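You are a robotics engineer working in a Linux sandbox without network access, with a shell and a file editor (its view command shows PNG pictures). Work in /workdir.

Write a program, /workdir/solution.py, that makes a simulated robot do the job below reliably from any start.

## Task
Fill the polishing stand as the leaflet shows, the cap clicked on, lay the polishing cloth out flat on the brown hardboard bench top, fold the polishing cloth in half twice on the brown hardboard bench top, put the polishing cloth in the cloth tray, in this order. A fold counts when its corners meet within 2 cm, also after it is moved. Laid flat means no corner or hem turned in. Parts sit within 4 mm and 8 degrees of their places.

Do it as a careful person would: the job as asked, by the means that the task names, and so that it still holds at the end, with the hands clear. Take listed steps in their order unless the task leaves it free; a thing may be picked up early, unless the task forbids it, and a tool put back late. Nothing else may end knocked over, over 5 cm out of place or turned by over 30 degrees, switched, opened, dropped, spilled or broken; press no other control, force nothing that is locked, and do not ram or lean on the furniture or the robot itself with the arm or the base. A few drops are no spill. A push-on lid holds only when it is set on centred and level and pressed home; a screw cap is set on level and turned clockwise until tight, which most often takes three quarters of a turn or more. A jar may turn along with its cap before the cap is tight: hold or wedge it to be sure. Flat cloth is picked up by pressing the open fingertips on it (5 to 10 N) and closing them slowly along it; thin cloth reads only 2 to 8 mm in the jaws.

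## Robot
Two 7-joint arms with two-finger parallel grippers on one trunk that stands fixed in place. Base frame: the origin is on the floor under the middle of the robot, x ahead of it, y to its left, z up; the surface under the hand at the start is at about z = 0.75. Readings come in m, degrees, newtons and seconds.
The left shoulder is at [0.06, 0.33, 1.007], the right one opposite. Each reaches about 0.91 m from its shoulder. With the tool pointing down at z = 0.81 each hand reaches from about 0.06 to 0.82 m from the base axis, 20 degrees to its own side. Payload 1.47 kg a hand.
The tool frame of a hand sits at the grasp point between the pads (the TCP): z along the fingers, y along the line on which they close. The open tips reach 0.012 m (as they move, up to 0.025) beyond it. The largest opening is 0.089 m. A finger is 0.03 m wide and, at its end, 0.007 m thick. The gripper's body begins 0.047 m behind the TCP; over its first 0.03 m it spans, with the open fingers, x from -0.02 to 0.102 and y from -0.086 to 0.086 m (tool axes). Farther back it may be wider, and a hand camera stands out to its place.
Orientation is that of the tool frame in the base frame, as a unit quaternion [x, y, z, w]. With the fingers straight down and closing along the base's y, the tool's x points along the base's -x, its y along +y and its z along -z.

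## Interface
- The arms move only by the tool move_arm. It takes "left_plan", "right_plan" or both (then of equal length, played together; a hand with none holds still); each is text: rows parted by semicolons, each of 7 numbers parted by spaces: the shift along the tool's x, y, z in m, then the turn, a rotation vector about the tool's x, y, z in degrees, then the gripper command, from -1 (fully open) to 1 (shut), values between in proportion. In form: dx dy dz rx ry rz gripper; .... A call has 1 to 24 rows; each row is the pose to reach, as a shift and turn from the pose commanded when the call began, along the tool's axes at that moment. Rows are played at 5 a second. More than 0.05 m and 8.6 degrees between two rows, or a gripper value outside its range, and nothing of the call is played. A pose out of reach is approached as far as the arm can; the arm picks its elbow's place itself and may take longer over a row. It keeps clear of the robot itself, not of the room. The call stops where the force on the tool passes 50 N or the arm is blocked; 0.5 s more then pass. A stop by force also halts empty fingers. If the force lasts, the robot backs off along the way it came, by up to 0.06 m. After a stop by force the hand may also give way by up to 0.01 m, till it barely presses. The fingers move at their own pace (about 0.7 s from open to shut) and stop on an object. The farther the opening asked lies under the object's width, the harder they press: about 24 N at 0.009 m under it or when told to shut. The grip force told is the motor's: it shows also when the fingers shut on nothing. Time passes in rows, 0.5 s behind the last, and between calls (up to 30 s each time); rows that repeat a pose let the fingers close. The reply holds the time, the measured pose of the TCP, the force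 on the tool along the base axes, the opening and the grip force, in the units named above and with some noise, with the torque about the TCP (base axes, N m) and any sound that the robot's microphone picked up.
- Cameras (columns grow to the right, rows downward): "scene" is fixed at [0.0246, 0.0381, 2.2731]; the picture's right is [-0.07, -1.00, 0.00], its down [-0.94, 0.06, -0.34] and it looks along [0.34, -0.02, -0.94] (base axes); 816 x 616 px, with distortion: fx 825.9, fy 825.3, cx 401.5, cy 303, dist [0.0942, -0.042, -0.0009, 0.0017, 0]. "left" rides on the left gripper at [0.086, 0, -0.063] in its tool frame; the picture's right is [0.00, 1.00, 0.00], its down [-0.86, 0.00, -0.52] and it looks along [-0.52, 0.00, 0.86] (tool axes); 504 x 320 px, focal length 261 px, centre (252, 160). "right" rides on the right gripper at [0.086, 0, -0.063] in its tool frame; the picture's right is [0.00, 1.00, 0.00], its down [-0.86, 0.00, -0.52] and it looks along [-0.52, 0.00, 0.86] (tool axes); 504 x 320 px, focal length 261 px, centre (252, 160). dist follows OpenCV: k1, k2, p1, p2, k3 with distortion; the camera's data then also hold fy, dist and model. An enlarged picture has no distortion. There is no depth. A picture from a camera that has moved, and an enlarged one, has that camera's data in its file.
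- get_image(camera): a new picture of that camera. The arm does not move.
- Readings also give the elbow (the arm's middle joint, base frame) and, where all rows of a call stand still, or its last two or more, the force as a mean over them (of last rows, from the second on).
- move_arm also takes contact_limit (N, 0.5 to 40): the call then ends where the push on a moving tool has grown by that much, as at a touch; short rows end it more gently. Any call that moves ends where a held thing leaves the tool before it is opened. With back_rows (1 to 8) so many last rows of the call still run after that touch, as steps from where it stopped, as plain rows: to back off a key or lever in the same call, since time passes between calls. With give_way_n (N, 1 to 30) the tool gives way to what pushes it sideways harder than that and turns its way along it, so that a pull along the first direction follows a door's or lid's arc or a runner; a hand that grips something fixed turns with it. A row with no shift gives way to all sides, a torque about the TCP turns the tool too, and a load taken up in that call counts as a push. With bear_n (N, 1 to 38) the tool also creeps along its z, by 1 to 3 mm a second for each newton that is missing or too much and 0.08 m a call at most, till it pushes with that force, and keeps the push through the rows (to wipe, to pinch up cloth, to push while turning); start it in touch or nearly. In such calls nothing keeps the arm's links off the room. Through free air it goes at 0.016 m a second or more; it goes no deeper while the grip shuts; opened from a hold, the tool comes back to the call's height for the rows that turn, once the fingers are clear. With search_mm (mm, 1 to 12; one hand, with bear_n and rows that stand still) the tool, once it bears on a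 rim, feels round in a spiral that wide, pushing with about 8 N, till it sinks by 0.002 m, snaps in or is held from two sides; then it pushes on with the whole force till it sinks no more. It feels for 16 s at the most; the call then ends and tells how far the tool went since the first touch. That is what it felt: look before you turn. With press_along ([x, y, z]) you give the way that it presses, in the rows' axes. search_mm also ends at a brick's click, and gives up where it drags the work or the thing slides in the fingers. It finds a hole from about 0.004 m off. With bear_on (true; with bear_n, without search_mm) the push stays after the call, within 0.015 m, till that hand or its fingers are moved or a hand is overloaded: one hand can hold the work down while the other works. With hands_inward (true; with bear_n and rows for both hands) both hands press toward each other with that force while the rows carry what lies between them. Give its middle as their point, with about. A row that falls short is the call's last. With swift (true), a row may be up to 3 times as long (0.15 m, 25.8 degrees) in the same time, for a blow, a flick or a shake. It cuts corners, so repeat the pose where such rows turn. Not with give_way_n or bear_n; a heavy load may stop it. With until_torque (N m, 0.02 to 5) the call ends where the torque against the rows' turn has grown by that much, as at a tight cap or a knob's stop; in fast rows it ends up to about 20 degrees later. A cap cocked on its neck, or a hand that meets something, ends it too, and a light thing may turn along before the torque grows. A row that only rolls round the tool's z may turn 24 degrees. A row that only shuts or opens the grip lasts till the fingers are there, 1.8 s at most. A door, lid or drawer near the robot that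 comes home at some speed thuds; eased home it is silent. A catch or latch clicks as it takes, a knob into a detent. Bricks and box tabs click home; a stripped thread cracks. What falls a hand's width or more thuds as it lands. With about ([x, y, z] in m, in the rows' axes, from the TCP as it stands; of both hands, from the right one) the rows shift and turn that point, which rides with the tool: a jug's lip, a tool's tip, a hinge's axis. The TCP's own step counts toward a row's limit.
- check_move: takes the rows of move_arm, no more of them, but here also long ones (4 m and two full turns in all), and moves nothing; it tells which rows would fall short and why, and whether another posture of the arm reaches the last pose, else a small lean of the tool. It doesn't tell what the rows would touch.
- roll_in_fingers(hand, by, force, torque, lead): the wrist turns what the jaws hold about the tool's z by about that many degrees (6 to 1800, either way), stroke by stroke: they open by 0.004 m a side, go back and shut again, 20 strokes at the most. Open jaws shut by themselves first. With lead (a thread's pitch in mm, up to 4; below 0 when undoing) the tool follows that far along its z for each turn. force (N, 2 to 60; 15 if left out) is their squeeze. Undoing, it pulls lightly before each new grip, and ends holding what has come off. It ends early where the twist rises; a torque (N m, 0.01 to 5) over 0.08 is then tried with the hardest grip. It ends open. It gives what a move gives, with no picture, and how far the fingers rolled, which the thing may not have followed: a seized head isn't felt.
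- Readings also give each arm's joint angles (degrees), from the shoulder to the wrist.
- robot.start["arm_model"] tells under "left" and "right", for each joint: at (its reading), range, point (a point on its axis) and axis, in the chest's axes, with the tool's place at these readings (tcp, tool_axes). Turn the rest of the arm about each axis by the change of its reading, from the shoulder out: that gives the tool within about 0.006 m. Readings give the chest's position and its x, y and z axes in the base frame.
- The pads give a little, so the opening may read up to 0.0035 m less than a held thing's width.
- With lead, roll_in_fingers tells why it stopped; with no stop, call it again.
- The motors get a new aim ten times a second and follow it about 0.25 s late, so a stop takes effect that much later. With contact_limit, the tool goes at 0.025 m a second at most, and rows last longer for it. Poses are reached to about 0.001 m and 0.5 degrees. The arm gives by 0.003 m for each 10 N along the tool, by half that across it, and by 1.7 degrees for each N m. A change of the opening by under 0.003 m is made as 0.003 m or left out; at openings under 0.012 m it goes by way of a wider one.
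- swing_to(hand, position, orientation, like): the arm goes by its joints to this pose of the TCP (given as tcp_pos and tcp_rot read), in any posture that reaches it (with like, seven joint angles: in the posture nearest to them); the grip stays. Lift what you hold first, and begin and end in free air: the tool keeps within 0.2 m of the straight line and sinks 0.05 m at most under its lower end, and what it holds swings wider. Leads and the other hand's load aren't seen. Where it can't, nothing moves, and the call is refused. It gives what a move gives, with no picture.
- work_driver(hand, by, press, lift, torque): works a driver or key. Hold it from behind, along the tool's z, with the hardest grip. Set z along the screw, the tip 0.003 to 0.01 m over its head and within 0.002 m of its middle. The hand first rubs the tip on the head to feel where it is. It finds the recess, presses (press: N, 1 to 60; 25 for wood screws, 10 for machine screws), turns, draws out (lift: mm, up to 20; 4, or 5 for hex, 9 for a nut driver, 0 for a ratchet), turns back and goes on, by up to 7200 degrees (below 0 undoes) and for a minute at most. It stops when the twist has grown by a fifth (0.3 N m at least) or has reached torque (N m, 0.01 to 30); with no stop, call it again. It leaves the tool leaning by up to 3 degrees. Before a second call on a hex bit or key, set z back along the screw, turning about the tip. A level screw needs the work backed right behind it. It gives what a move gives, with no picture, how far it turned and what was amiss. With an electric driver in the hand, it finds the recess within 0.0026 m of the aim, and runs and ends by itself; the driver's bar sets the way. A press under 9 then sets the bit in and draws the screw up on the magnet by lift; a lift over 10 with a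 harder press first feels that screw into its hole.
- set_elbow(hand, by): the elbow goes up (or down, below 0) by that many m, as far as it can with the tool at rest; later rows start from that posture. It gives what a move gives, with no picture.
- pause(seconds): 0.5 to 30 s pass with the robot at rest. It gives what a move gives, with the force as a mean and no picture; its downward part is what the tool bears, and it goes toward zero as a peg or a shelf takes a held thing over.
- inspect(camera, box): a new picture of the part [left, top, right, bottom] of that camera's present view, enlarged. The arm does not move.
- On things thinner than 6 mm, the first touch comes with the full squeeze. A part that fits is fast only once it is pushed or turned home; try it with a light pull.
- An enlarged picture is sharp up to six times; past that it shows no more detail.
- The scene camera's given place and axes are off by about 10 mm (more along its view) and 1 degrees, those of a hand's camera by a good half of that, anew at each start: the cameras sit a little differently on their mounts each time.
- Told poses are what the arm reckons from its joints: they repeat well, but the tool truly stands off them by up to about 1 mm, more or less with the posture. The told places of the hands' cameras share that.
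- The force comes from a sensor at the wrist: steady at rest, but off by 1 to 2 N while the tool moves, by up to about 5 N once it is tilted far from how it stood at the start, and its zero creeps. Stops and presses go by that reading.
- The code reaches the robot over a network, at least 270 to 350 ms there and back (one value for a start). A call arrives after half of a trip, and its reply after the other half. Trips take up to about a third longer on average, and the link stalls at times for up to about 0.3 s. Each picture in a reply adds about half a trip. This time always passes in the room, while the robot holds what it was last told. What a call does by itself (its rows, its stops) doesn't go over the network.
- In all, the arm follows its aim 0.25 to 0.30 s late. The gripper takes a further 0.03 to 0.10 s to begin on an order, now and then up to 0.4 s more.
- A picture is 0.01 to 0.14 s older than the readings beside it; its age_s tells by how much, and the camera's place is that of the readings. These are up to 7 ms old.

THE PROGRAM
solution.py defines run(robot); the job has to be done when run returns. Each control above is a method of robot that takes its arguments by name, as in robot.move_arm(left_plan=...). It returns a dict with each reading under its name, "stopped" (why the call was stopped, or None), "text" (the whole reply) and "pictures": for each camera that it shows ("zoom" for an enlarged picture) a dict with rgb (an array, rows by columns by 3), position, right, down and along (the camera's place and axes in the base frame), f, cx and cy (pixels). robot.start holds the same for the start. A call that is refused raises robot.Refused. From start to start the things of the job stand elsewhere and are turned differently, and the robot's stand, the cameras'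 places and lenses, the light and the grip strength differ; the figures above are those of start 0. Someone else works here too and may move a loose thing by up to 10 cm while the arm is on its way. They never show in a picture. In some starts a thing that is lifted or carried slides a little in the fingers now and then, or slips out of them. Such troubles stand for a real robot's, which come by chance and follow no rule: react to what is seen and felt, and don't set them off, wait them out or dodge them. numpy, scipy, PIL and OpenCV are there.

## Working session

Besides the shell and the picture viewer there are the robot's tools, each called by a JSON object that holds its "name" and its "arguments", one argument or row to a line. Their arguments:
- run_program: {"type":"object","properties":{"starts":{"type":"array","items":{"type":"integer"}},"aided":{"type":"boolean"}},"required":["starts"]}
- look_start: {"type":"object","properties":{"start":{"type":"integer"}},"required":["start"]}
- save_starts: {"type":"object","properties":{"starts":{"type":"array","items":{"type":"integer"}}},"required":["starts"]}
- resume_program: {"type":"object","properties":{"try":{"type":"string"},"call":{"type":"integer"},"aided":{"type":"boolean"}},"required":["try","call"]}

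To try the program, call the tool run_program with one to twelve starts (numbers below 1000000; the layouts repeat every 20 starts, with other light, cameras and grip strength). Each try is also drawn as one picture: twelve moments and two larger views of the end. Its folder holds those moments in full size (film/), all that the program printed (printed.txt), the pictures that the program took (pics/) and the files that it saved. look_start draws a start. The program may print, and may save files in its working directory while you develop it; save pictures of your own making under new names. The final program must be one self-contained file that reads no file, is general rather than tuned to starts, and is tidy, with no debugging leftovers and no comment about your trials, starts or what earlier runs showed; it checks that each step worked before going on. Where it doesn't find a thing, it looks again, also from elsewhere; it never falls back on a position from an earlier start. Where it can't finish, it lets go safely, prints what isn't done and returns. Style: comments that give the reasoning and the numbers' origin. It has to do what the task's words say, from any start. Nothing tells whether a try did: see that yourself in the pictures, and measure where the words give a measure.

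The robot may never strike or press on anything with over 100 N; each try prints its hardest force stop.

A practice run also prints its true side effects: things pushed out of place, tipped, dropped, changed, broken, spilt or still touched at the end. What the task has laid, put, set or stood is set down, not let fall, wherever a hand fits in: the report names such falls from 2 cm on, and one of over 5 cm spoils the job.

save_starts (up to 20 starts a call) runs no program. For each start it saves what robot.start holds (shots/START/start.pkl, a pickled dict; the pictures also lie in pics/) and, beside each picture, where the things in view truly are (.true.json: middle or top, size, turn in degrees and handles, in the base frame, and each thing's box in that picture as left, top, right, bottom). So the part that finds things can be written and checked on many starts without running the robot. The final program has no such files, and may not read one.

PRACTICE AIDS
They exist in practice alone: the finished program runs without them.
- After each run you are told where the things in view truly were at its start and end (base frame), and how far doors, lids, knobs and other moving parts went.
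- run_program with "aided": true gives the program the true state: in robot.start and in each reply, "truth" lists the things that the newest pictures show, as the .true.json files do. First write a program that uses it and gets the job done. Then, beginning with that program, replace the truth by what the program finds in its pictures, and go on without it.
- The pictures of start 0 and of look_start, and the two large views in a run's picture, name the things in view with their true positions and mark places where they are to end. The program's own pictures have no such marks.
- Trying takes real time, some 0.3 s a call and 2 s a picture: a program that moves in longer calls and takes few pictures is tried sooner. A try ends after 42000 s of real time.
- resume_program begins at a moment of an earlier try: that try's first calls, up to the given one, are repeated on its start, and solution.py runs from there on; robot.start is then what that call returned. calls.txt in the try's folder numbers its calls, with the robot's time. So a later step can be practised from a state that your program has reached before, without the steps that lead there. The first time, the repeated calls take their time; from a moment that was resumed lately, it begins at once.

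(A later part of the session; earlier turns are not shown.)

```bash
cd /workdir; cat src/72_flatten.py; cat exp/lib3.py exp/lib4.py
```

```text
# ----------------------------------------------------------------------------
# Laying the cloth out flat
# ----------------------------------------------------------------------------

# A corner is pinched along its diagonal, so far in that the outer finger is wholly on the cloth.
CORNER_OPENING, CORNER_INSET = 0.055, 0.047
# Fingertips behind their last place and over the bench while they lay hanging cloth down. Its
# low hem touches first and is dragged for some centimetres, which draws the sheet straight.
LAY_OPEN = [(0.345, 0.27), (0.28, 0.235), (0.16, 0.14), (0.04, 0.045), (0.0, 0.022)]
HANG = 0.33             # fingertips over the bench when the cloth hangs free from two corners
NEARLY_OPEN = 0.78      # from this share of its area on, what is amiss lies along the hems


class Spreader:
    """Opens the heap by lifting, then combs out turned corners and pulls out pleats."""

    def __init__(self, place):
        self.place, self.hands, self.rig, self.z = place, place.hands, place.rig, place.z
        self.spoiled = []                  # places where a pinch has failed or has just let go

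    def flatten(self):
        """Work on the cloth until it lies flat; returns its outline."""
        lifts, done = 0, []
        for _ in range(40):
            outline = self.place.look()
            # After much tidying, a waviness that is too slight for a turned corner will do.
            if outline.is_flat(0.007 if len(done) < 5 else 0.011):
                return outline
            if self.place.beyond_tray(outline.points).min() < -0.02:
                self.gather(outline)
                continue
            if outline.share > NEARLY_OPEN and len(done) < 8 and self.tidy(outline, done):
                lifts, self.spoiled = 0, []
                continue
            lifts, done = lifts + 1, []
            if lifts % 6 and self.spread(outline):
                continue
            if np.linalg.norm(outline.middle - self.place.site) < 0.03 or not self.place.recentre(outline):
                self.gather(outline)
        raise Trouble("the cloth does not lie flat")

    # Lifting

    def doubt(self, corner):
        return corner.flaw + 3.0 * sum(np.linalg.norm(corner.xy - xy) < 0.05 for xy in self.spoiled)

    def pairs(self, outline):
        """Pairs of corners, anticlockwise, the likeliest ends of one hem first."""
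        pairs = []
        for a, b in itertools.permutations(outline.corners, 2):
            chord, way = b.xy - a.xy, (b.way - a.way) % outline.length
            if 0.1 < np.linalg.norm(chord) < SIDE + 0.013 and way < 0.42:
                between = [c.flaw for c in outline.corners if 0.03 < (c.way - a.way) % outline.length < way - 0.03]
                cost = (self.doubt(a) + self.doubt(b) + 1.5 * (2 - (a.after - b.before) @ unit(chord))
                        + 2 * max(0.0, 2.5 - min(between, default=9)) + 20 * max(0.0, way - SIDE - 0.02)
                        + 20 * max(0.0, 0.2 - way))
                pairs.append((cost, a, b))
        return sorted(pairs, key=lambda pair: pair[0])

    def corner_grips(self, arm, corner, end, angle):
        """A hand's ways to pinch a corner: cost, spot, yaw, pitch, and its yaw when the cloth is laid.

        `end` is the corner's inward direction then, and `angle` the turn from there back to now.
        """
        grips = []
        for deeper, turned, side in itertools.product((0.0, 0.02), (0, 25, -25), (90, -90)):
            xy, last = corner.xy + (CORNER_INSET + deeper) * corner.inward, wrap(end + side + turned)
            yaw = last + angle + wrap(heading(corner.inward) + side + turned - last - angle)
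            pitch = self.hands.pitch_for(arm, xy, yaw, CORNER_OPENING)
            if pitch is not None:
                grips.append((abs(turned) / 30 + 40 * deeper + abs(pitch) / 30 + abs(yaw - arm.azimuth(xy)) / 600,
                              xy, yaw, pitch, last))
        return sorted(grips, key=lambda grip: grip[0])[:3]

    def spread_plans(self, outline):
        """Ways to take two corners and lay the cloth down by them, with their costs.

        With `sense` 1 the hands end near the robot, with -1 far from it. They turn with the
        cloth so that the same face stays up: a corner that is rolled over ends up turned in.
        """
        for (cost, a, b), sense in itertools.product(self.pairs(outline)[:8], (1, -1)):
            corners = (a, b)[::sense]
            angle = Stance.on(corners[0].xy, corners[1].xy).angle
            if abs(angle) > 110:
                continue
            for left, right in itertools.product(*[
                    self.corner_grips(arm, corner, 90 - 90 * sense - 45 * sense * hand, angle)
                    for arm, corner, hand in zip(self.rig.arms, corners, (1, -1))]):
                costs, spots, yaws, pitches, ends = zip(left, right)
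                # Turning far in the air tangles a heap, and toward the robot there is more room to drag it.
                yield (cost + sum(costs) + (1 - outline.share) * (abs(angle) / 35 + 1.0 - sense),
                       Stance.on(*spots, yaws).but(pitches=pitches), ends, sense)

    def spread(self, outline):
        """Lift the cloth by two corners and lay it down by dragging; False if no two can be taken."""
        hands, place = self.hands, self.place
        for cost, grip, ends, sense in sorted(self.spread_plans(outline), key=lambda plan: plan[0])[:40]:
            last = Stance(place.site - sense * (SIDE / 2 - 0.033) * X, LAY_OPEN[-1][1], 0.0, 0.123, ends)
            start = place.run_up(last, -sense * X, LAY_OPEN[0][0])
            hang = last.but(middle=last.middle + sense * start * X, height=HANG, half=grip.half)
            lift = [grip.toward(hang, share).but(height=min(HANG, 0.08 + 0.4 * share)) for share in np.arange(1, 7) / 6]
            if hands.can_take(grip, CORNER_OPENING) and hands.allows(lift + [last]):
                break
        else:
            log("  no way to spread")  #D
            return False
        log("  spread cost %.1f sense %d angle %.0f" % (cost, sense, grip.angle), grip.yaws, ends, grip.pitches, *grip.spots)  #D
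        if self.take_corners(outline, grip):
            stop = hands.glide(lift)
            half = hands.stretch(0.275) if hands.hold() else last.half
            stop = hands.glide([last.but(middle=last.middle + sense * min(far, start) * X, height=height, half=half)
                                for far, height in LAY_OPEN])
            log("   laid", stop, *[arm.width for arm in self.rig.arms])  #D
            self.spoiled = [arm.tip[:2] for arm in self.rig.arms]
            self.release_corners({arm: unit(arm.R[:2, 1] * np.sign(arm.R[:2, 1] @ (side * Y - sense * X)))
                                  for arm, side in zip(self.rig.arms, (1, -1))})
        return True

    def take_corners(self, outline, grip):
        """Pinch with both hands and lift a little; an empty hand tries once more, further in."""
        hands, spots = self.hands, self.place.poise(outline, grip, CORNER_OPENING)
        holding = hands.pinch(spots) if spots else []
        if len(holding) == 1:
            arm = self.rig.other(holding[0])
            inward = arm.R[:2, 1] * np.sign(arm.R[:2, 1] @ (outline.middle - spots[arm]))
            hands.shift({arm: [(0.03 * UP, 0.02), (at(0.012 * inward, 0.03), 0.065)]})
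            hands.pinch({arm: spots[arm] + 0.012 * inward})
        if spots and hands.hold():
            hands.glide([grip.but(height=0.03), grip.but(height=0.08)], 0.02)
            if hands.hold():
                return True
            log("   lost on lifting", *[arm.width for arm in self.rig.arms])  #D
            hands.glide([grip.but(height=0.03)], 0.015)
        else:
            self.spoiled += [xy for arm, xy in spots.items() if arm.width <= ONE_LAYER]
        hands.withdraw(self.rig.arms, 0.045)
        return False

    def release_corners(self, outward):
        """Set the pinched corners down and iron the pleats out as the fingers open.

        Coming down inward makes the loose tips trail outward. Then the inner
        fingers stay, while the outer ones draw the corners flat.
        """
        hands = self.hands
        hands.shift({arm: [(at(-0.012 * out, self.z + 0.007 - lowest(finger_boxes(0.0), arm.p, arm.R)), None)]
                     for arm, out in outward.items()}, 0.008)
        self.rig.stay(outward, 4, onward=True, bear_n=SLIDE)
        moves = {}
        for arm, out in outward.items():
            far = next((far for far in np.arange(0.045, 0, -0.005)
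                        if hands.room(arm.p + at(out * far, 0), arm.R, CORNER_OPENING) > 0.004
                        and self.place.bench.margin(arm.tip[:2] + out * (far + 0.035)) > 0.005), 0.0)
            moves[arm] = ([(at(out * min(opening / 2, far), 0), opening) for opening in np.linspace(0, CORNER_OPENING, 8)[1:]]
                          + [(at(out * far, 0), None)])
        hands.shift(moves, 0.006, bear_n=SLIDE)
        hands.withdraw(list(outward))

    def gather(self, outline):
        """Lift the cloth by one corner and trail it over the bench, which shakes out folds and bares others."""
        hands, place = self.hands, self.place
        options = []
        for corner, arm, side, deeper in itertools.product(outline.corners, self.rig.arms, (90, -90, 45, -45), (0, 0.03)):
            xy, yaw = corner.xy + (CORNER_INSET + deeper) * corner.inward, heading(corner.inward) + side
            yaw = arm.azimuth(xy) + wrap(yaw - arm.azimuth(xy))
            options.append((self.doubt(corner) + (abs(side) < 90) + 75 * deeper + abs(yaw - arm.azimuth(xy)) / 300
                            + 2 * np.linalg.norm(xy - arm.shoulder), arm, xy, yaw))
        options += [(99, arm, outline.middle, yaw) for arm in self.rig.arms for yaw in (0, 45, -45, 90, -90)]
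        for _, arm, xy, yaw in sorted(options, key=lambda option: option[0]):
            pitch = hands.pitch_for(arm, xy, yaw, 0.065)
            if pitch is not None:
                break
        else:
            raise Trouble("the cloth is out of reach")
        log("  gather", arm.name, xy, yaw, pitch)  #D
        self.rig.park(self.rig.other(arm))
        self.rig.travel({arm: (*arm.leaning(at(xy, self.z + POISED), tool(yaw, pitch), 0.065), 0.065)},
                        self.z + CROSSING + 0.02)
        self.spoiled.append(xy)
        if place.in_place(outline, {arm: xy}) and hands.pinch({arm: xy}):
            site, end = place.site, place.site - 0.13 * X
            way = [(xy, 0.1), ((xy + site) / 2, 0.3), (site + 0.1 * X, 0.44), (site + 0.12 * X, 0.33),
                   (site, 0.15), (end + 0.02 * X, 0.04), (end, 0.02)]
            self.rig.follow({arm: [(*arm.leaning(at(spot, self.z + height), tool(yaw * max(0, 1 - k / 2))), None)
                                   for k, (spot, height) in enumerate(way)]}, 0.03, onward=True)
            self.spoiled = [end]
        hands.withdraw([arm], 0.05)

    # Tidying

    def tidy(self, outline, done):
        """Pull if all corners lie bare, else comb. `done` lists (turn or None for a pull, share before)."""
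        spin = wrap(heading(outline.box[1] - outline.box[0]), 90)
        gaps = {quarter: outline.gap(spin + 45 + 90 * quarter) for quarter in range(4)}     # from far left, anticlockwise
        turns = [by for by, _ in done if by is not None]
        futile = bool(done) and outline.share < done[-1][1] + 0.012
        pulled = [by is None for by, _ in done[-2:]]
        log("  tidy gaps", [round(1000 * gap) for gap in gaps.values()], "futile", futile)  #D
        if max(gaps.values()) == 0 and not (futile and pulled == [True, True]) and self.pull(outline):
            done.append((None, outline.share))
            return True
        # The worst corner is brought to the front; a hem that is turned in shows only as a lack of length.
        _, _, length, width = outline.axes(X)
        worst = max(gaps, key=gaps.get)
        by = {0: 90, 3: -90}.get(worst, 0) if gaps[worst] else 0 if length < width else 90
        if by == 0 and turns[-1:] == [0] and (futile or len(turns) > 1 and turns[-2] == 0):
            by = 90 if gaps[0] >= gaps[3] else -90
        if by and not gaps[worst]:
            by = next((last for last in turns[::-1] if last), by)
        done.append((by, outline.share))
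        return self.comb(outline, by - spin, max(gaps[worst], (SIDE - min(length, width)) / 1.4))

    def comb(self, outline, by, gap):
        """Turn the cloth, slide its near hem out over the bench's edge, and draw it back.

        What was folded under drops open out there, and the edge strokes it out on the way back.
        """
        place, edge = self.place, self.place.edge
        middle, _, length, _ = outline.axes(direction(-by))
        # A corner's flap reaches 1.4 times the gap that it leaves under the hem.
        overhang = float(np.clip(1.4 * gap + 0.03, 0.055, 0.085))
        # The cloth turns where its corners keep farthest from the stand and the tray.
        pivot = max((np.array([edge + 0.16, y]) for y in place.site[1] + np.arange(-0.05, 0.055, 0.005)),
                    key=lambda xy: min(place.fixtures.query(xy)[0], 0.235) - 0.01 * abs(xy[1] - place.site[1]))
        turning = [(pivot, by * share) for share in np.linspace(0, 1, 5)] if abs(by) > 20 else []
        out = np.array([edge + length / 2 - overhang, pivot[1]])
        back = np.array([edge + 0.035 + SIDE - length / 2, place.site[1]])
        log("  comb by %.0f overhang %.0f" % (by, 1000 * overhang))  #D
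        return place.steer(outline, middle, turning + [(out, by), (out, by), (back, by)])

    def pull(self, outline):
        """Press the two corners of the shorter diagonal down and slide them to where a flat square has them."""
        hands, quad, middle = self.hands, outline.quad, outline.quad.mean(axis=0)
        spin = heading(sum(spun(corner - middle, -90 * k) for k, corner in enumerate(quad)))
        goals = np.array([middle + (SIDE / math.sqrt(2) + 0.004) * direction(spin + 90 * k) for k in range(4)])
        first = int(outline.diagonals.argmin())
        ends = sorted((first, first + 2), key=lambda k: -quad[k][1])
        start = Stance.on(*[quad[k] + 0.03 * unit(middle - quad[k]) for k in ends])
        end = Stance.on(*[goals[k] + 0.03 * unit(middle - quad[k]) for k in ends])
        if self.place.bench.margin(start.spots + end.spots) < 0.02:
            return False
        for yaws in itertools.product((0, 45, -45, 90, -90), repeat=2):
            if hands.allows([end.but(yaws=yaws)]) and hands.can_take(start.but(yaws=yaws)):
                break
        else:
            return False
        log("  pull", *[(1000 * (goals[k] - quad[k])).round() for k in ends])  #D
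        spots = self.place.poise(outline, start.but(yaws=yaws), 0.0)
        if spots and hands.land(spots, SLIDE):
            hands.slide([end.but(yaws=yaws)], 0.006)
        hands.withdraw(self.rig.arms)
        return True
def clear_parts(rig,kit):
    """experiment only: move the parts near the cloth to the far left"""
    L=rig.left; z=kit.z; s=kit.stand.T[:2,3]; b=s+[0.065,-0.335]; filler=Filler(kit)
    P=sorted([t for t in kit.loose if t.T[1,3]-b[1]<0.27],key=lambda t:-t.shape.height)
    for t in P:
        g=filler.plain_grasp(t) if kit.stands(t) else filler.righting_grasp(t)
        if g is None: continue
        p,R=split(t.T@g.pose); opening=g.opening
        free=[b+[x,y] for y in np.arange(0.58,0.3,-0.02) for x in np.arange(-0.1,-0.31,-0.02)]
        free=[q for q in free if min(np.linalg.norm(q-o.T[:2,3]) for o in kit.loose)>0.075 and np.linalg.norm(kit.stand.cloud[:,:2]-q,axis=1).min()>0.06 and np.linalg.norm(q-L.shoulder)>0.27]
        q=free[0] if free else b+[0.15,0.6]
        rig.travel({L:(p+0.06*UP,R,opening)},z+0.15,0.048); rig.go(L,p,step=0.01); rig.set_grip(L,0)
        d=at(q-t.T[:2,3],0); R2=R if L.reaches(p+d,R) else tool(0)
        rig.travel({L:(p+d+0.04*UP,R2,None)},z+0.17,0.048); rig.go(L,p+d+0.002*UP,step=0.008); rig.set_grip(L,t.shape.width+0.012)
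        rig.go(L,at(L.p,z+0.16),step=0.03); t.T=frame(d)@t.T
    log('cleared',len(P),rig.reply['clock'])
class Watch:
    n=0; tag='heap'; C=None; open=0
def true_cloth():
    c=[t for q in REC[-2:] for t in q['truth'] if t['name']=='polishing cloth']
    return c[0] if c else None
def watch(s,o):
    REC[-1]['tag']=Watch.tag; REC[-1]['site']=s.site; REC[-1]['z']=s.z; Watch.n+=1; c=true_cloth()
    ch=Chart(o.middle-0.23,o.middle+0.23,0.001); v=o.views[-1]; pts=ch.points(s.z+0.002)
    im=v.sample(v.rgb,pts)[...,::-1].copy()
    cv2.polylines(im,[ch.pixel(o.points).round().astype(np.int32)],True,(255,0,0),1)
    F=lambda a:' '.join('%.0f'%(1000*x) for x in a)
    if o.share>0.05:
        for k in o.corners: cv2.circle(im,tuple(ch.pixel(k.xy).astype(int).tolist()),7,(0,0,255),2 if k.flaw<1.6 else 1)
        log('LOOK',Watch.tag,'t=%.0f n=%d r=%.0f'%(s.rig.reply['clock'],s.rig.robot.n,(time.time()-T0)/60),'area %.3f'%(o.area/SIDE**2),'sides',F(o.sides),'diag',F(o.diagonals),'box',F(o.axes(X)[2:]),'wav',F([o.waviness]),'whole',o.whole,'flat',o.is_flat(0.007),'flaws',*['%.1f'%k.flaw for k in o.corners if k.flaw<3])
    if c:
        C=np.array(c['own_corners']); Watch.C=C; D=lambda i,j:np.linalg.norm(C[i]-C[j]); Watch.open=c['lies_open']
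        for q in C: cv2.circle(im,tuple(ch.pixel(q).astype(int).tolist()),3,(0,160,0),-1)
        log('  TRUE open',c['lies_open'],'top %.0f'%(1000*c['top_z']-750),'sides',F([D(i,(i+1)%4) for i in range(4)]),'diag',F([D(0,2),D(1,3)]),'at',((C-at(o.middle,0.75))*1000).round().astype(int).tolist())
    cv2.imwrite('top_%02d_%s.png'%(Watch.n,Watch.tag),im[::-1,::-1]); dump('rec',REC); Watch.tag='again'
    return o
T0=time.time()
_look=Workplace.look; _lat=Workplace.look_at_tray
Workplace.look=lambda s,*a:watch(s,_look(s,*a))
def watched_tray(s):
    o=_lat(s)
    if Watch.tag=='stow': watch(s,o); log('  beyond tray %.1f'%(1000*s.beyond_tray(o.points).max()))
    return o
Workplace.look_at_tray=watched_tray
def tagged(cls,name):
    f=getattr(cls,name)
    def g(s,*a,**k):
        Watch.tag=name; return f(s,*a,**k)
    setattr(cls,name,g)
for _c,_n in((Spreader,'spread'),(Spreader,'gather'),(Spreader,'pull'),(Spreader,'comb'),(Workplace,'recentre'),(Folder,'fold'),(Stower,'stow')): tagged(_c,_n)
SHOTS=[]
def snap(rig,arm,tag):
    im=rig.robot.inspect(camera=arm.name,box=[152,160,352,315])['pictures']['zoom']['rgb']
    cv2.imwrite('z_%02d_%02d_%s.png'%(Watch.n,len(SHOTS),tag),cv2.resize(np.ascontiguousarray(im[...,::-1]),(360,279),interpolation=cv2.INTER_AREA)); SHOTS.append(tag)
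def cloth_only(rig):
    rig.swing(rig.right,np.array([0.35,-0.35,1.10]),tool(0,0))
    bench=Bench(); kit=Kit(rig,bench); kit.begin(); clear_parts(rig,kit)
    c=Workplace(rig,bench,kit.stand,np.concatenate([kit.stand.cloud,moved(kit.stand.T@frame(at(RING,0.02)),BOTTLE.cloud),bench.leaflet]))
    c.begin(); return c
def resumed(robot,key):
    """experiment only: the cloth's worker as it was in an earlier try"""
    resume_start(robot)
    if 'chest position' not in robot.start: robot.start['chest position']=[0,0,1.007]
    s=pickle.load(open('/workdir/dev/state/%s.pkl'%key,'rb')); robot=record(robot); rig=Rig(robot)
    for a in rig.arms: a.mount=s['mount'][a.name]; a.bench=s['col'][a.name]; a.grip=a.width
    bench=Bench(); vars(bench).update(s['bench']); stand=Thing(STAND,s['stand'])
    c=Workplace(rig,bench,stand,np.concatenate([stand.cloud,moved(stand.T@frame(at(RING,0.02)),BOTTLE.cloud),bench.leaflet]))
    global find_fixture
    keep=find_fixture; find_fixture=lambda *a:(s['tray'],1.0); c.find_tray([]); find_fixture=keep; c.site=s['site']
    return c
def zoom(rig,arm,point,tag,size=0.05):
    """enlarged picture round a place, and the true corners"""
    place=arm.p+arm.R@CAMERA_PLACE; q=(np.asarray(point)-place)@(arm.R@CAMERA_AXES); u,v=261*q[:2]/q[2]+[252,160]; h=max(30,261*size/q[2])
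    u,v=np.clip(u,h,503-h),np.clip(v,min(h,159),319-min(h,159))
    r=rig.robot.inspect(camera=arm.name,box=[int(u-h),max(0,int(v-0.75*h)),int(u+h),min(319,int(v+0.75*h))])
    cv2.imwrite('z_%02d_%s.png'%(len(SHOTS),tag),cv2.resize(np.ascontiguousarray(r['pictures']['zoom']['rgb'][...,::-1]),(440,330),interpolation=cv2.INTER_AREA)); SHOTS.append(tag)
    t=truth(r,'polishing cloth')
    if t: log('   T',tag,((np.array(t[0]['own_corners'])-[0,0,0.75])*1000).round().astype(int).tolist(),'top',t[0]['top_z'])
def corners_now(rig,tag,arm=None):
    r=rig.robot.inspect(camera='scene',box=[250,100,560,400]) if arm is None else rig.robot.get_image(camera=arm.name)
    t=truth(r,'polishing cloth')
    if t: log('   T',tag,((np.array(t[0]['own_corners'])-[0,0,0.75])*1000).round().astype(int).tolist(),'top',t[0]['top_z'])
    return np.array(t[0]['own_corners']) if t else None
```

```bash
cd /workdir; cat exp/w1.py dev/debug.py dev/build.py; cat src/30_shapes.py
```

```text
class Late(Exception): pass
class Limit: minutes=60
_play=Rig.play
def timed_play(s,*a,**k):
    if time.time()-T0>60*Limit.minutes: raise Late()
    return _play(s,*a,**k)
Rig.play=timed_play
def true_parts(tag):
    seen={}
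    for q in REC[-10:]:
        for t in q['truth']:
            if any(w in t['name'] for w in('bar','wheel','bottle','cap')): seen[t['name']]=t
    log('  TRUTH',tag,[{k:v for k,v in t.items() if k not in('box','size')} for t in seen.values()])
def sabotage(kind,share):
    """drop one part on its way"""
    low=Filler.low_way; left=[1]
    def low_way(s,thing,hold,p,R):
        rows=low(s,thing,hold,p,R)
        if left and kind in thing.shape.name:
            left.pop(); k=max(2,int(share*len(rows))); log('  SABOTAGE',thing.shape.name,k,len(rows),rows[k-1][0])
            rows=rows[:k]+[(a,b,thing.shape.width+0.012) for a,b,_ in rows[k:k+3]]
        return rows
    Filler.low_way=low_way
def topple(rig,kit,name):
    t=next(t for t in kit.loose if name in t.shape.name); L=rig.left; pts=kit.obstacles(None,t); xy=t.T[:2,3]
    def free(a):
        line=np.linspace(xy-0.04*direction(a),xy+0.11*direction(a),12)
        return min(spatial.cKDTree(pts[:,:2]).query(line)[0].min(),kit.bench.margin(line))
    a=max(range(0,360,15),key=free); d=direction(a); R=tool(L.azimuth(xy)+wrap(a-L.azimuth(xy),180)); h=kit.z+t.shape.height*0.85+0.025
    log('  TOPPLE',name,a,free(a))
    rig.travel({L:(at(xy-0.045*d,kit.z+0.16),R,0.0)},kit.z+0.16); rig.go(L,at(xy-0.045*d,h),step=0.01); rig.go(L,at(xy+0.012*d,h),step=0.008); rig.go(L,at(xy,kit.z+0.16),step=0.02)
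def square_up(place,o,toward,now,two=False):
    by=wrap(toward-now); site=place.site
    Watch.tag='turn2' if two else 'turn1'; log('  turn by %.0f'%by,two)
    if not(two and place.steer(o,o.middle,[(o.middle+(site-o.middle)*s,by*s) for s in(0.25,0.5,0.75,1)])): place.swivel(o,by)
    return place.look(),True
def cloth_job(place,v):
    sp,fo=Spreader(place),Folder(place)
    if v>=2: FIRST.lays={0:(180,0)}; SECOND.lays={0:(180,0)}
    elif v==1: SECOND.lays={0:(180,90),15:(195,60),30:(210,30),45:(225,0)}
    for attempt in range(3):
        o=sp.flatten()
        fo.fold(o,FIRST); o=place.look()
        if o.is_flat(0.011): fo.fold(o,FIRST); o=place.look()
        if not 0.44<o.share<0.62: continue
        if v>=2:
            _,u,_,_=o.axes(fo.crease); o,ok=square_up(place,o,-90,heading(u),v==3)
        for k in range(3):
            fo.fold(o,SECOND); o=place.look()
            if o.share<0.44: break
        if o.share>0.34: continue
        crease=o.axes(fo.crease)[1]
        if v>=2:
            o,ok=square_up(place,o,heading(place.tray.T[:2,3]-place.site),heading(crease))
            if ok: crease=unit(place.tray.T[:2,3]-place.site)
        for k in range(3):
            if Stower(place).stow(o,crease):
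                place.look_at_tray(); return
            o=place.look()
def run(robot):
    import traceback
    n=start_no(robot); robot=record(robot); rig,bench=Rig(robot),Bench()
    try:
        rig.swing(rig.right,at(rig.right.shoulder+[0.29,-0.02],1.1),tool(0))
        kit=Kit(rig,bench); kit.begin()
        try:
            if n==0: topple(rig,kit,'white bar')
            if n==4: topple(rig,kit,'bottle')
            if n==5:
                c=next(t for t in kit.loose if t.shape is CAP); c.T=c.upended
            if n in SAB: sabotage(*SAB[n])
            _s=Kit.survey
            def survey(s,turned):
                log('SURVEY t=%.0f'%rig.reply['clock']); _s(s,turned); true_parts('survey')
            Kit.survey=survey
            Filler(kit).fill(); log('FILLED t=%.0f r=%.0f'%(rig.reply['clock'],(time.time()-T0)/60))
        except Exception:
            log(traceback.format_exc()); Limit.minutes=75
            rig.set_grip(rig.left,min(OPEN,rig.left.width+0.02)); rig.go(rig.left,at(rig.left.p,0.95),step=0.02); clear_parts(rig,kit)
        dump('rec',REC); Limit.minutes=130
        kit.cloth=np.zeros((0,3)); place=Workplace(rig,bench,kit.stand,kit.obstacles(None)); place.begin()
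        cloth_job(place,VAR[n])
    except Exception:
        log(traceback.format_exc())
    Limit.minutes=999; clear_hands(rig)
    log('end',rig.reply['clock'],'cpu %.0f real %.0f'%(time.process_time(),(time.time()-T0)/60)); dump('rec',REC)
SAB={1:('green',0.8),2:('wheel',0.5),3:('wheel',0.8),6:('cap',0.8),7:('bottle',0.8),10:('blue',0.4)}
VAR={0:2,1:1,2:3,3:1,4:1,5:2,6:3,7:2,8:2,9:3,10:1,11:2}
import pickle, os, time
np.set_printoptions(precision=4, suppress=True, linewidth=200)
def dump(name, obj):
    pickle.dump(obj, open(name + '.pkl', 'wb'))
def truth(reply, name):
    return [t for t in reply.get('truth', []) if t['name'] == name]
def show(arm, tag=''):
    print(tag, arm.name, 'p', arm.p, 'yaw %.1f' % heading(arm.R[:, 0]), 'z', arm.R[:, 2], 'w %.4f' % arm.width, 'F', arm.force, 'q', arm.joints)
class Timed:
    def __init__(s, robot): s.r=robot; s.start=robot.start; s.Refused=robot.Refused; s.log=[]; s.clock=0
    def __getattr__(s, n):
        f=getattr(s.r,n)
        def g(**k):
            t=time.time(); r=f(**k); c=r.get('clock',s.clock)
            s.log.append((n,round(time.time()-t,1),round(c-s.clock,1))); s.clock=c
            return r
        return g
_log = open('log.txt', 'w')
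def log(*a):
    print(*a, file=_log); _log.flush()
def show(arm, tag=''):
    log(tag, arm.name, 'p', arm.p, 'yaw %.1f' % heading(arm.R[:, 0]), 'w %.4f' % arm.width, 'F', arm.force, 'q', arm.joints.round().astype(int))
def resume_start(robot):
    """a resumed program's start lacks the arm model"""
    if 'arm_model' not in robot.start:
        robot.start['arm_model'] = pickle.load(open('/workdir/shots/0/start.pkl', 'rb'))['arm_model']
        if 'left_tcp_pos' not in robot.start:
            robot.start.update(robot.pause(seconds=0.5))
def cloth_truth(robot, tag, camera='scene'):
    r = robot.get_image(camera=camera); c = truth(r, 'polishing cloth')
    if c: log(tag, 'own', c[0]['own_corners'], 'open', c[0]['lies_open'], 'top', c[0]['top_z'], {k:v for k,v in c[0].items() if k not in ('own_corners','lies_open','top_z','name','corners')})
    return (c[0] if c else None), r

REC=[]
def record(robot):
    """keep every picture with the truth beside it; log stops"""
    look, play = Rig.look, Rig.play
    class Tap:
        def __init__(s): s.start=robot.start; s.Refused=robot.Refused; s.n=0; s.last=None
        def __getattr__(s, name):
            f=getattr(robot,name)
            def g(**k):
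                try: r=f(**k)
                except robot.Refused as e:
                    log('   REFUSED',name,e); raise
                s.n+=1; s.last=r
                if r.get('stopped') and 'contact_limit' not in k and 'search_mm' not in k: log('   STOP call',s.n,r['stopped'][:110])
                if 'heard' in r.get('text',''): log('   HEARD call',s.n,r.get('heard'),[l for l in r['text'].split('\n') if 'heard' in l])
                return r
            return g
    tap=Tap()
    def look2(rig, arm):
        v=look(rig,arm); r=tap.last
        REC.append(dict(n=tap.n,arm=arm.name,pic=r['pictures'][arm.name],w=arm.width,truth=r.get('truth',[]),mount=arm.mount.copy(),bench=arm.bench))
        return v
    Rig.look=look2
    return tap

START_NO={(0.444, 0.3534): 0, (0.4466, 0.2643): 1, (0.3981, 0.3147): 2, (0.4156, 0.4625): 3, (0.2696, 0.6718): 4, (0.382, 0.2616): 5, (0.3504, 0.4794): 6, (0.4366, 0.459): 7, (0.3668, 0.4252): 8, (0.4635, 0.4424): 9, (0.4086, 0.2178): 10, (0.3868, 0.2539): 11, (0.4096, 0.4556): 12, (0.3576, 0.2939): 13, (0.3585, 0.293): 14, (0.4745, 0.3374): 15, (0.4254, 0.4139): 16, (0.4508, 0.2736): 17, (0.4539, 0.4523): 18, (0.3817, 0.262): 19}
KNOWN={9: ([0.0035, -0.0018, 0.0229, -0.0064, 0.0025, -0.0015], [0.0024, 0.0001, 0.0194, -0.0029, 0.0046, 0.0081], [0.5843, 0.4941, 0.7499]), 8: ([0.0027, -0.0024, 0.0037, 0.0023, -0.0011, -0.0001], [0.0043, 0.0018, 0.005, -0.0115, 0.0068, 0.0024], [0.635, 0.5453, 0.7493]), 7: ([-0.0069, 0.0035, -0.004, -0.0045, -0.0096, 0.0035], [-0.0011, -0.0082, -0.0055, 0.008, -0.0088, 0.0033], [0.5349, 0.5437, 0.7496]), 1: ([0.0038, -0.0044, 0.0007, -0.0043, 0.0072, 0.0057], [0.0012, -0.0053, 0.0081, 0.0004, 0.0001, -0.0174], [0.5834, 0.3451, 0.7503]), 0: ([0.0001, 0.004, -0.0035, -0.0121, 0.0007, -0.0014], [-0.0038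, 0.0015, 0.0036, 0.0011, -0.0076, 0.0024], [0.5847, 0.3448, 0.7503]), 5: ([-0.0018, -0.0022, 0.0058, 0.0114, 0.0087, 0.0011], [-0.0042, 0.0005, 0.0047, 0.002, 0.0036, 0.0105], [0.5856, 0.3452, 0.7506]), 2: ([0.0001, -0.0001, 0.0092, 0.0046, -0.0127, -0.0071], [0.0027, 0.0049, 0.0024, -0.0055, -0.0057, 0.003], [0.5341, 0.3951, 0.7504]), 11: ([0.0013, -0.001, 0.0083, 0.0016, -0.0007, -0.0066], [0.0041, -0.0022, -0.0041, -0.0076, -0.0023, 0.0016], [0.634, 0.3455, 0.7501]), 4: ([-0.0006, 0.0042, 0.0036, 0.0008, 0.0077, 0.0074], [-0.0035, -0.0016, -0.002, -0.001, -0.0031, 0.0107], [0.6362, 0.394, 0.7498]), 10: ([-0.0005, 0.0011, 0.0034, 0.0008, -0.006, -0.0057], [-0.0009, 0.0022, 0.0077, 0.0023, 0.0063, 0.0046], [0.6351, 0.3458, 0.7503]), 6: ([0.0034, -0.003, -0.0003, 0.0078, 0.011, -0.0148], [-0.0006, -0.0074, 0.0115, -0.0095, -0.0021, -0.0025], [0.6358, 0.5457, 0.7504]), 12: ([0.0015, 0.0035, 0.0174, -0.0057, 0.0011, 0.0021], [-0.0002, -0.001, -0.0016, -0.0039, 0.0112, -0.0158], [0.5848, 0.4443, 0.7506])}
def start_no(robot):
    p=np.array(robot.start['left_tcp_pos'][:2]); return min(START_NO.items(),key=lambda e:np.linalg.norm(p-e[0]))[1]
"""build.py [exp/file.py ...]: join the sources (and an experiment) into solution.py; lines ending in #D are for experiments only"""
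import sys,glob,re
parts=[open(f).read().strip('\n') for f in sorted(glob.glob('/workdir/src/*.py'))]
if len(sys.argv)>1:
    parts.append(open('/workdir/dev/debug.py').read())
    parts+= [open(f).read() for f in sys.argv[1:]]
else:
    parts=['\n'.join(l for l in p.split('\n') if not l.rstrip().endswith('#D')) for p in parts]
open('/workdir/solution.py','w').write('\n\n\n'.join(parts).rstrip('\n')+'\n')
compile(open('/workdir/solution.py').read(),'solution.py','exec')
# ----------------------------------------------------------------------------
# The rigid things, and how they are found
# ----------------------------------------------------------------------------


class Shape:
    """A thing's model about the middle of its foot.

    solids: convex point clouds whose outlines are looked for. marks: level
    outlines on top of it. symmetry: the turn in degrees that changes nothing.
    """

    def __init__(self, name, colour, solids, marks, symmetry):
        self.name, self.colour, self.solids, self.marks, self.symmetry = name, colour, solids, marks, symmetry
        self.points = np.concatenate(solids)
        self.height = self.points[:, 2].max()
        self.width = 2 * self.points[:, 1].max()

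    @cached_property
    def cloud(self):
        """Points about 4 mm apart on the thing's surface, to keep the hand clear of."""
        clouds = [self.points] + [mark - [0, 0, drop] for mark in self.marks
                                  for drop in np.arange(0, mark[0, 2], 0.008)]
        for solid in self.solids:
            steps = [np.linspace(low, high, math.ceil((high - low) / 0.004) + 1)
                     for low, high in zip(solid.min(axis=0), solid.max(axis=0))]
            grid = np.stack(np.meshgrid(*steps), -1).reshape(-1, 3)
            faces = spatial.ConvexHull(solid).equations
            depth = -(grid @ faces[:, :3].T + faces[:, 3]).max(axis=1)
            clouds.append(grid[(depth > -0.001) & (depth < 0.002)])
        return np.concatenate(clouds)

    def edges(self, view, T):
        """Points and directions, in the thing's own frame, of the edges that the view shows."""
        spacing = max(0.003, self.width / 40)
        hulls = [cv2.convexHull(view.project(moved(T, s)).astype(np.float32), returnPoints=False)[:, 0]
                 for s in self.solids]
        outlines = [view.project(moved(T, s[hull])).astype(np.float32) for s, hull in zip(self.solids, hulls)]
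        edges = []
        for k, (solid, hull) in enumerate(zip(self.solids, hulls)):
            points, tangents = polyline(solid[hull], spacing)
            keep = [all(cv2.pointPolygonTest(other, (float(u), float(v)), True) < -1
                        for j, other in enumerate(outlines) if j != k)
                    for u, v in view.project(moved(T, points))]
            edges.append((points[keep], tangents[keep]))
        eye = moved(np.linalg.inv(T), view.place)
        edges += [polyline(mark, spacing) for mark in self.marks if eye[2] > mark[0, 2] + 0.01]
        points, tangents = join(edges)
        seen = view.sees(moved(T, points))
        return points[seen], tangents[seen]

    def silhouette(self, view, T):
        image = np.zeros(view.rgb.shape[:2], np.float32)
        for solid in self.solids:
            view.fill(image, moved(T, solid), 1.0)
        return image


class Thing:
    """A shape and where it was last seen."""

    def __init__(self, shape, T):
        self.shape, self.T = shape, T

    @property
    def middle(self):
        return moved(self.T, [0, 0, self.shape.height / 2])

    @property
    def cloud(self):
        return moved(self.T, self.shape.cloud)

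    @property
    def tilt(self):
        return math.degrees(math.acos(np.clip(self.T[2, 2], -1, 1)))

    @property
    def upended(self):
        """The pose that has foot and top changed over."""
        return self.T @ frame([0, 0, self.shape.height], turn([1, 0, 0], 180))


def lathe(*profile, xy=(0.0, 0.0)):
    """A round solid from pairs of radius and height."""
    return np.concatenate([circle(xy, radius, z) for radius, z in profile])


def bar(colour):
    return Shape(colour + " bar", colour, [box_corners([-0.0123, -0.0123, 0.0], [0.0123, 0.0123, 0.06])],
                 [rectangle([0, 0], 0.0121, 0.0121, 0.06)], 90)


# Sizes in m, triangulated from calibrated hand camera pictures.
BARS = [bar(colour) for colour in ("brown", "white", "green", "blue")]     # the leaflet's order
WHEEL = Shape("felt wheel", "white", [lathe((0.0152, 0.0), (0.017, 0.002), (0.017, 0.018), (0.0152, 0.02))],
              [circle([0, 0], 0.004, 0.02, 12)], 0)
BOTTLE = Shape("bottle", "navy", [lathe((0.0195, 0.002), (0.0195, 0.063), (0.017, 0.070), (0.011, 0.077)),
                                  lathe((0.0087, 0.078), (0.0087, 0.091))], [], 0)
CAP = Shape("cap", "yellow", [lathe((0.012, 0.0), (0.012, 0.017))], [], 0)

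# The stand's own frame has the pockets behind (+x), the ring on the right (-y).
PLATE_TOP, BLOCK_TOP, RING_TOP, PEG_TOP = 0.008, 0.030, 0.032, 0.038
POCKETS = [(0.032, y) for y in (0.090, 0.048, 0.006, -0.036)]               # in the order of BARS
PEGS = [(-0.034, y) for y in (0.081, 0.027, -0.027, -0.081)]
RING = (0.030, -0.084)
STAND = Shape("stand", "wood",
              [box_corners([-0.0595, -0.1145, 0.002], [0.0595, 0.1145, 0.0075]),
               box_corners([0.011, -0.057, PLATE_TOP], [0.053, 0.111, BLOCK_TOP]),
               lathe((0.0245, PLATE_TOP), (0.0245, RING_TOP), xy=RING)],
              [rectangle([0.032, 0.027], 0.021, 0.084, BLOCK_TOP), circle(RING, 0.0245, RING_TOP)]
              + [rectangle(xy, 0.0145, 0.0145, BLOCK_TOP) for xy in POCKETS]
              + [circle(xy, 0.0026, PEG_TOP - 0.001, 12) for xy in PEGS], 360)
TRAY_FLOOR = 0.004
TRAY_HALF, TRAY_TOP = 0.115, 0.030
TRAY = Shape("tray", "grey", [np.concatenate([lathe((0.008, 0.002), (0.008, TRAY_TOP), xy=xy) for xy in
                                              rectangle([0, 0], TRAY_HALF - 0.008, TRAY_HALF - 0.008, 0)])], [], 90)


def fit_pose(shape, T, views, slack, reaches=(0.004, 0.002, 0.001), axes=None):
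    """Refine a thing's pose until its model's edges lie on the pictures'.

    `slack` tells how far it may shift (m) along and turn (radians) about each
    of `axes`, the base's by default. Returns the pose and the share of the
    model's edge that is found where it should be.
    """
    slack = np.asarray(slack, float)
    free = slack > 0
    axes = np.eye(3) if axes is None else axes
    pivot = moved(T, [0, 0, shape.height / 2])

    def pose(x):
        step = np.zeros(6)
        step[free] = x * slack[free]
        R = Rotation.from_rotvec(axes @ step[3:]).as_matrix()
        return frame(pivot + axes @ step[:3] - R @ pivot, R) @ T

    def misfit(x, found):
        now = pose(x)
        return np.concatenate([((view.project(moved(now, points)) - pixels) * across).sum(axis=1)
                               for view, points, pixels, across, _ in found])

    x = np.zeros(free.sum())
    for reach in reaches:
        found, now = [], pose(x)
        for view in views:
            points, tangents = shape.edges(view, now)
            if len(points) > 5:
                found.append((view, points, *find_edges(view, moved(now, points), tangents @ now[:3, :3].T, reach)))
        if not found:
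            return T, 0.0
        # Steps of colour under 12 grey levels are grain; from 36 on they count in full.
        weight = np.clip((np.concatenate([entry[4] for entry in found]) - 12) / 24, 0, 1)
        pixel = np.mean([view.f / np.linalg.norm(view.place - pivot) for view, *_ in found])
        scale = max(0.6, 0.4 * reach * pixel)
        for _ in range(4):
            error = misfit(x, found)
            J = np.array([(misfit(x + 1e-3 * e, found) - error) / 1e-3 for e in np.eye(len(x))]).T
            w = weight / (scale ** 2 + error ** 2)
            x = x - np.linalg.solve(J.T @ (J * w[:, None]) + np.eye(len(x)), J.T @ (w * error) + x)
    return pose(x), float(np.mean(weight * (np.abs(misfit(x, found)) < max(1.0, 0.0008 * pixel))))


ON_BENCH = (0.01, 0.01, 0, 0, 0, 0.3)       # slack of a thing that rests on a level top
ANYHOW = (0.01, 0.01, 0.01, 0.3, 0.3, 0.3)  # and of one that has fallen on other things


def colour_match(shape, T, views):
    """How much of the thing's outline has its colour, less how much of the strip round it has."""
    inside, around = [], []
    for view in views:
        body, mask = shape.silhouette(view, T), view.mask(shape.colour)
        core = cv2.erode(body, np.ones((3, 3), np.uint8)) * view.clear > 0
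        strip = (cv2.dilate(body, np.ones((11, 11), np.uint8)) - cv2.dilate(body, np.ones((5, 5), np.uint8)))
        if core.sum() > min(0.5 * body.sum(), 4000) > 10:
            inside.append(mask[core].mean())
            around.append(mask[strip > 0].mean())
    return float(np.mean(inside) - np.mean(around)) if inside else 0.0


def votes(views, colour, chart, z):
    """For each cell at height z, the share of the views that show the colour there."""
    points = chart.points(z)
    seen = sum(view.sample(view.clear, points) for view in views)
    return sum(view.sample(view.mask(colour) * view.clear, points) for view in views) / np.maximum(seen, 1.5)


def peaks(score, chart, least, apart, count):
    """The best places of a chart, at least `apart` from each other."""
    score, places = score.copy(), []
    while len(places) < count and score.max() > least:
        i, j = np.unravel_index(score.argmax(), score.shape)
        places.append(chart.place([j, i]))
        cv2.circle(score, (int(j), int(i)), round(apart / chart.cell), -1.0, -1)
    return places


def disc_mean(image, chart, outer, inner=0.0):
    n = math.ceil(outer / chart.cell)
    radius = np.hypot(*np.mgrid[-n:n + 1, -n:n + 1]) * chart.cell
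    kernel = ((radius <= outer) & (radius >= inner)).astype(np.float32)
    return cv2.filter2D(image, -1, kernel / kernel.sum())


def best_pose(shape, guesses, views, slack=ON_BENCH, reaches=(0.004, 0.002, 0.001), axes=None):
    """The best fit from several first guesses, rated by edges and colour alike."""
    fits = [fit_pose(shape, T, views, slack, reaches, axes) for T in guesses]
    T, edges = max(fits, key=lambda fit: fit[1])
    return T, math.sqrt(edges * max(colour_match(shape, T, views), 0.0))


def nearest_views(views, point, count=3):
    showing = [view for view in views if view.sees(np.asarray(point), 12)]
    return sorted(showing, key=lambda view: np.linalg.norm(view.place - point))[:count]


def find_standing(shape, views, chart, z, within, count):
    """Poses and ratings of upright parts: columns of the colour with none round their tops."""
    top = min(shape.height - 0.003, 0.06)
    levels = [votes(views, shape.colour, chart, z + h) for h in (0.35 * top, top)]
    radius = shape.width / 2
    score = (disc_mean(np.minimum(*levels), chart, 0.8 * radius)
             - disc_mean(levels[1], chart, 1.4 * radius + 0.008, 1.4 * radius + 0.002))
    found = []
    for xy in peaks(score * within, chart, 0.15, shape.width, count):
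        yaws = range(0, shape.symmetry, 22) if shape.symmetry else [0]
        found.append(best_pose(shape, [frame(at(xy, z), turn(UP, yaw)) for yaw in yaws],
                               nearest_views(views, at(xy, z + top))))
    return found


def fallen_poses(shape, middle, tilts):
    """First guesses for a part that lies or leans about a middle; only the bottle's ends differ."""
    return [frame(middle, turn(UP, yaw) @ turn([0, 1, 0], tilt)) @ frame([0, 0, -shape.height / 2])
            for tilt in tilts for yaw in range(0, 180 if tilt == 90 and shape is not BOTTLE else 360,
                                               20 if tilt == 90 else 60 if tilt else 360)]


def find_fallen(shape, views, chart, z, within, count):
    """Poses and ratings of parts that lie on the bench or on other things: lone spots of the colour."""
    heights = min(shape.width, shape.height) / 2 + np.arange(0.002, 0.04, 0.007)
    reach = math.hypot(shape.width, shape.height) / 2
    scores = [disc_mean(level, chart, 0.4 * shape.width) - disc_mean(level, chart, reach + 0.008, reach)
              for level in (votes(views, shape.colour, chart, z + height) for height in heights)]
    found = []
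    for xy in peaks(np.max(scores, axis=0) * within, chart, 0.3, reach, count):
        # A tall spot scores at several heights; its middle is at the middle one.
        column = np.array([chart.lookup(score, xy[None])[0] for score in scores])
        middle = at(xy, z + heights[column > 0.9 * column.max()].mean())
        found.append(best_pose(shape, fallen_poses(shape, middle, (90, 25)), nearest_views(views, middle, 4), ANYHOW))
    return found


def find_fixture(shape, views, chart, z, within):
    """Pose and rating of the stand or the tray: a rectangle of its colour on the bench."""
    colour = votes(views, shape.colour, chart, z + 0.015) * within
    half = shape.points[:, :2].max(axis=0)
    n = math.ceil((np.linalg.norm(half) + 0.02) / chart.cell)
    offsets = np.stack(np.mgrid[-n:n + 1, -n:n + 1], -1) * chart.cell
    options = []
    for yaw in range(0, min(shape.symmetry, 180), 5):
        beyond = (np.abs(offsets @ turn(UP, yaw)[:2, :2]) - half).max(axis=-1)
        inside, around = beyond < 0, (beyond > 0.004) & (beyond < 0.02)
        score = cv2.filter2D(colour, -1, (inside / inside.sum() - 0.5 * around / around.sum()).astype(np.float32),
                             borderType=cv2.BORDER_CONSTANT)
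        options.append((score.max(), yaw, peaks(score, chart, -1.0, 0.1, 1)[0]))
    _, yaw, xy = max(options, key=lambda option: option[0])
    guesses = [frame(at(xy, z), turn(UP, yaw + flip)) for flip in ((0, 180) if shape.symmetry > 180 else (0,))]
    return best_pose(shape, guesses, nearest_views(views, at(xy, z), 4), reaches=(0.01, 0.005, 0.002, 0.001))
```

```bash
cd /workdir; python3 - <<'E'
import pickle
R=pickle.load(open('runs/018_start0/rec.pkl','rb'))
print(len(R))
for q in R[::-1]:
    c=[t for t in q['truth'] if 'cloth' in t['name']]
    if c:
        for t in c: print(t)
        break
E
grep -n -E "LOOK|TRUE|fold|pinch|lifted|laid|scoop|trail|turn by|taut" runs/018_start0/log.txt | tail -50 | cut -c1-230; ls runs/018_start0 | head -40
```

```text
134
{'name': 'polishing cloth', 'centre': [0.593, -0.352, 0.761], 'corners': [[0.725, -0.311, 0.775], [0.536, -0.245, 0.763], [0.447, -0.375, 0.755], [0.565, -0.448, 0.764]], 'top_z': 0.798, 'own_corners': [[0.528, -0.256, 0.766], [0.536, -0.245, 0.763], [0.72, -0.295, 0.767], [0.674, -0.309, 0.798]], 'lies_open': 0.36}
{'name': 'cloth tray', 'centre': [0.58, -0.373, 0.765], 'size': [0.23, 0.23, 0.03], 'yaw': -126.0, 'tilt': 0, 'foot_top_z': [0.75, 0.78]}
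197:LOOK heap t=543 n=251 r=27 area 0.294 sides 88 208 138 236 diag 266 226 box 239 176 wav 34 whole True flat False flaws 2.1 2.8 1.5 2.9 1.4
198:  TRUE open 0.32 top 63 sides 117 69 214 242 diag 164 253 at [[107, 60, 1], [108, -57, 1], [49, -93, 1], [-132, 22, 1]]
204:   pinch r w 2.8
205:LOOK gather t=578 n=264 r=30 area 0.205 sides 266 91 172 110 diag 261 209 box 298 101 wav 29 whole True flat False flaws 1.8 1.9 2.9 2.5
206:  TRUE open 0.24 top 53 sides 51 139 94 227 diag 172 180 at [[124, 3, 1], [80, 28, 5], [-43, -36, 16], [-98, 39, 31]]
210:   pinch l w 6.4 r w 5.2
211:   taut at 240 pull 1.8 w 2.8 4.8
212:   laid None 0.0028 0.0048
213:LOOK spread t=631 n=283 r=38 area 0.516 sides 129 235 236 298 diag 321 312 box 241 296 wav 33 whole True flat False flaws 2.6 1.7 0.8
214:  TRUE open 0.51 top 47 sides 85 231 232 243 diag 285 262 at [[-40, -149, 31], [39, -142, 1], [152, 60, 1], [-74, 91, 42]]
218:   pinch l w 9.2 r w 15.6
219:   taut at 194 pull 2.1 w 2.8 4.0
220:   laid None 0.0028 0.0036
221:LOOK spread t=668 n=298 r=42 area 0.931 sides 306 298 278 293 diag 413 417 box 307 316 wav 12 whole True flat False flaws 1.0 1.0 2.1 1.5
222:  TRUE open 0.93 top 21 sides 300 278 285 307 diag 418 408 at [[-132, -167, 1], [165, -124, 3], [137, 153, 1], [-147, 139, 19]]
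228:LOOK comb t=694 n=308 r=44 area 0.963 sides 311 284 302 320 diag 437 423 box 320 315 wav 13 whole True flat False flaws 1.3 1.2 0.8 1.1
229:  TRUE open 0.95 top 25 sides 314 286 301 315 diag 441 418 at [[158, -154, 1], [137, 159, 4], [-149, 162, 1], [-156, -139, 13]]
233:LOOK pull t=711 n=317 r=45 area 1.007 sides 319 312 304 309 diag 440 439 box 320 319 wav 6 whole True flat True flaws 1.1 0.8 1.3 1.4
234:  TRUE open 0.99 top 12 sides 314 303 308 314 diag 443 434 at [[159, -156, 1], [150, 158, 4], [-153, 158, 1], [-155, -150, 12]]
235:  fold angle -0 to 0 start 0.230 [-90.1239  89.8761] [0. 0.] [0.4571 0.1486] [ 0.4565 -0.1264]
238:   pinch l w 2.4 r w 2.8
239:   lifted 0.0024 0.0028
240:   taut at 283 pull 0.2 w 2.4 2.8
241:   laid None 0.0024 0.0028
242:LOOK fold t=754 n=332 r=50 area 0.511 sides 313 159 318 159 diag 351 356 box 163 320 wav 5 whole True flat False flaws 1.2 1.0 1.4 1.6
243:  TRUE open 0.51 top 19 sides 312 9 315 7 diag 316 311 at [[77, -158, 3], [79, 154, 6], [72, 158, 1], [70, -157, 1]]
244:  turn by 91 False
247:LOOK turn1 t=777 n=342 r=51 area 0.496 sides 319 155 307 156 diag 351 348 box 320 159 wav 7 whole True flat False flaws 1.4 1.2 0.8 1.8
248:  TRUE open 0.51 top 18 sides 311 9 314 7 diag 315 310 at [[161, 71, 3], [-150, 79, 6], [-154, 72, 1], [160, 64, 1]]
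249:  fold angle -2 to 0 start 0.230 [ 88.0489 -91.9511] [-3. -3.] [0.5451 0.0621] [ 0.5414 -0.0488]
252:   pinch l w 14.8 r w 8.0
253:   lifted 0.0148 0.0056
254:   taut at 111 pull 3.0 w 14.8 3.6
257:   laid None 0.0148 0.0036
258:LOOK fold t=822 n=357 r=56 area 0.326 sides 143 180 220 157 diag 281 203 box 198 226 wav 30 whole True flat False flaws 2.8 1.4 0.9
259:  TRUE open 0.34 top 43 sides 10 175 64 165 diag 176 160 at [[55, 96, 2], [65, 93, 1], [42, -80, 1], [103, -62, 10]]
260:  turn by 99 False
263:LOOK turn1 t=846 n=368 r=57 area 0.327 sides 142 182 224 156 diag 283 203 box 230 195 wav 33 whole True flat False flaws 1.4 3.0 2.4 1.5
264:  TRUE open 0.34 top 39 sides 10 177 64 167 diag 178 163 at [[-102, 42, 2], [-101, 52, 1], [76, 51, 1], [51, 109, 9]]
266:  scoop h -0.4 w 13.6
267:  trailed None 0.014
calls.txt
film
film.png
log.txt
pics
printed.txt
rec.pkl
solution.py
top_01_heap.png
top_02_gather.png
top_03_spread.png
top_04_spread.png
top_05_comb.png
top_06_pull.png
top_07_fold.png
top_08_turn1.png
top_09_fold.png
top_10_turn1.png
```

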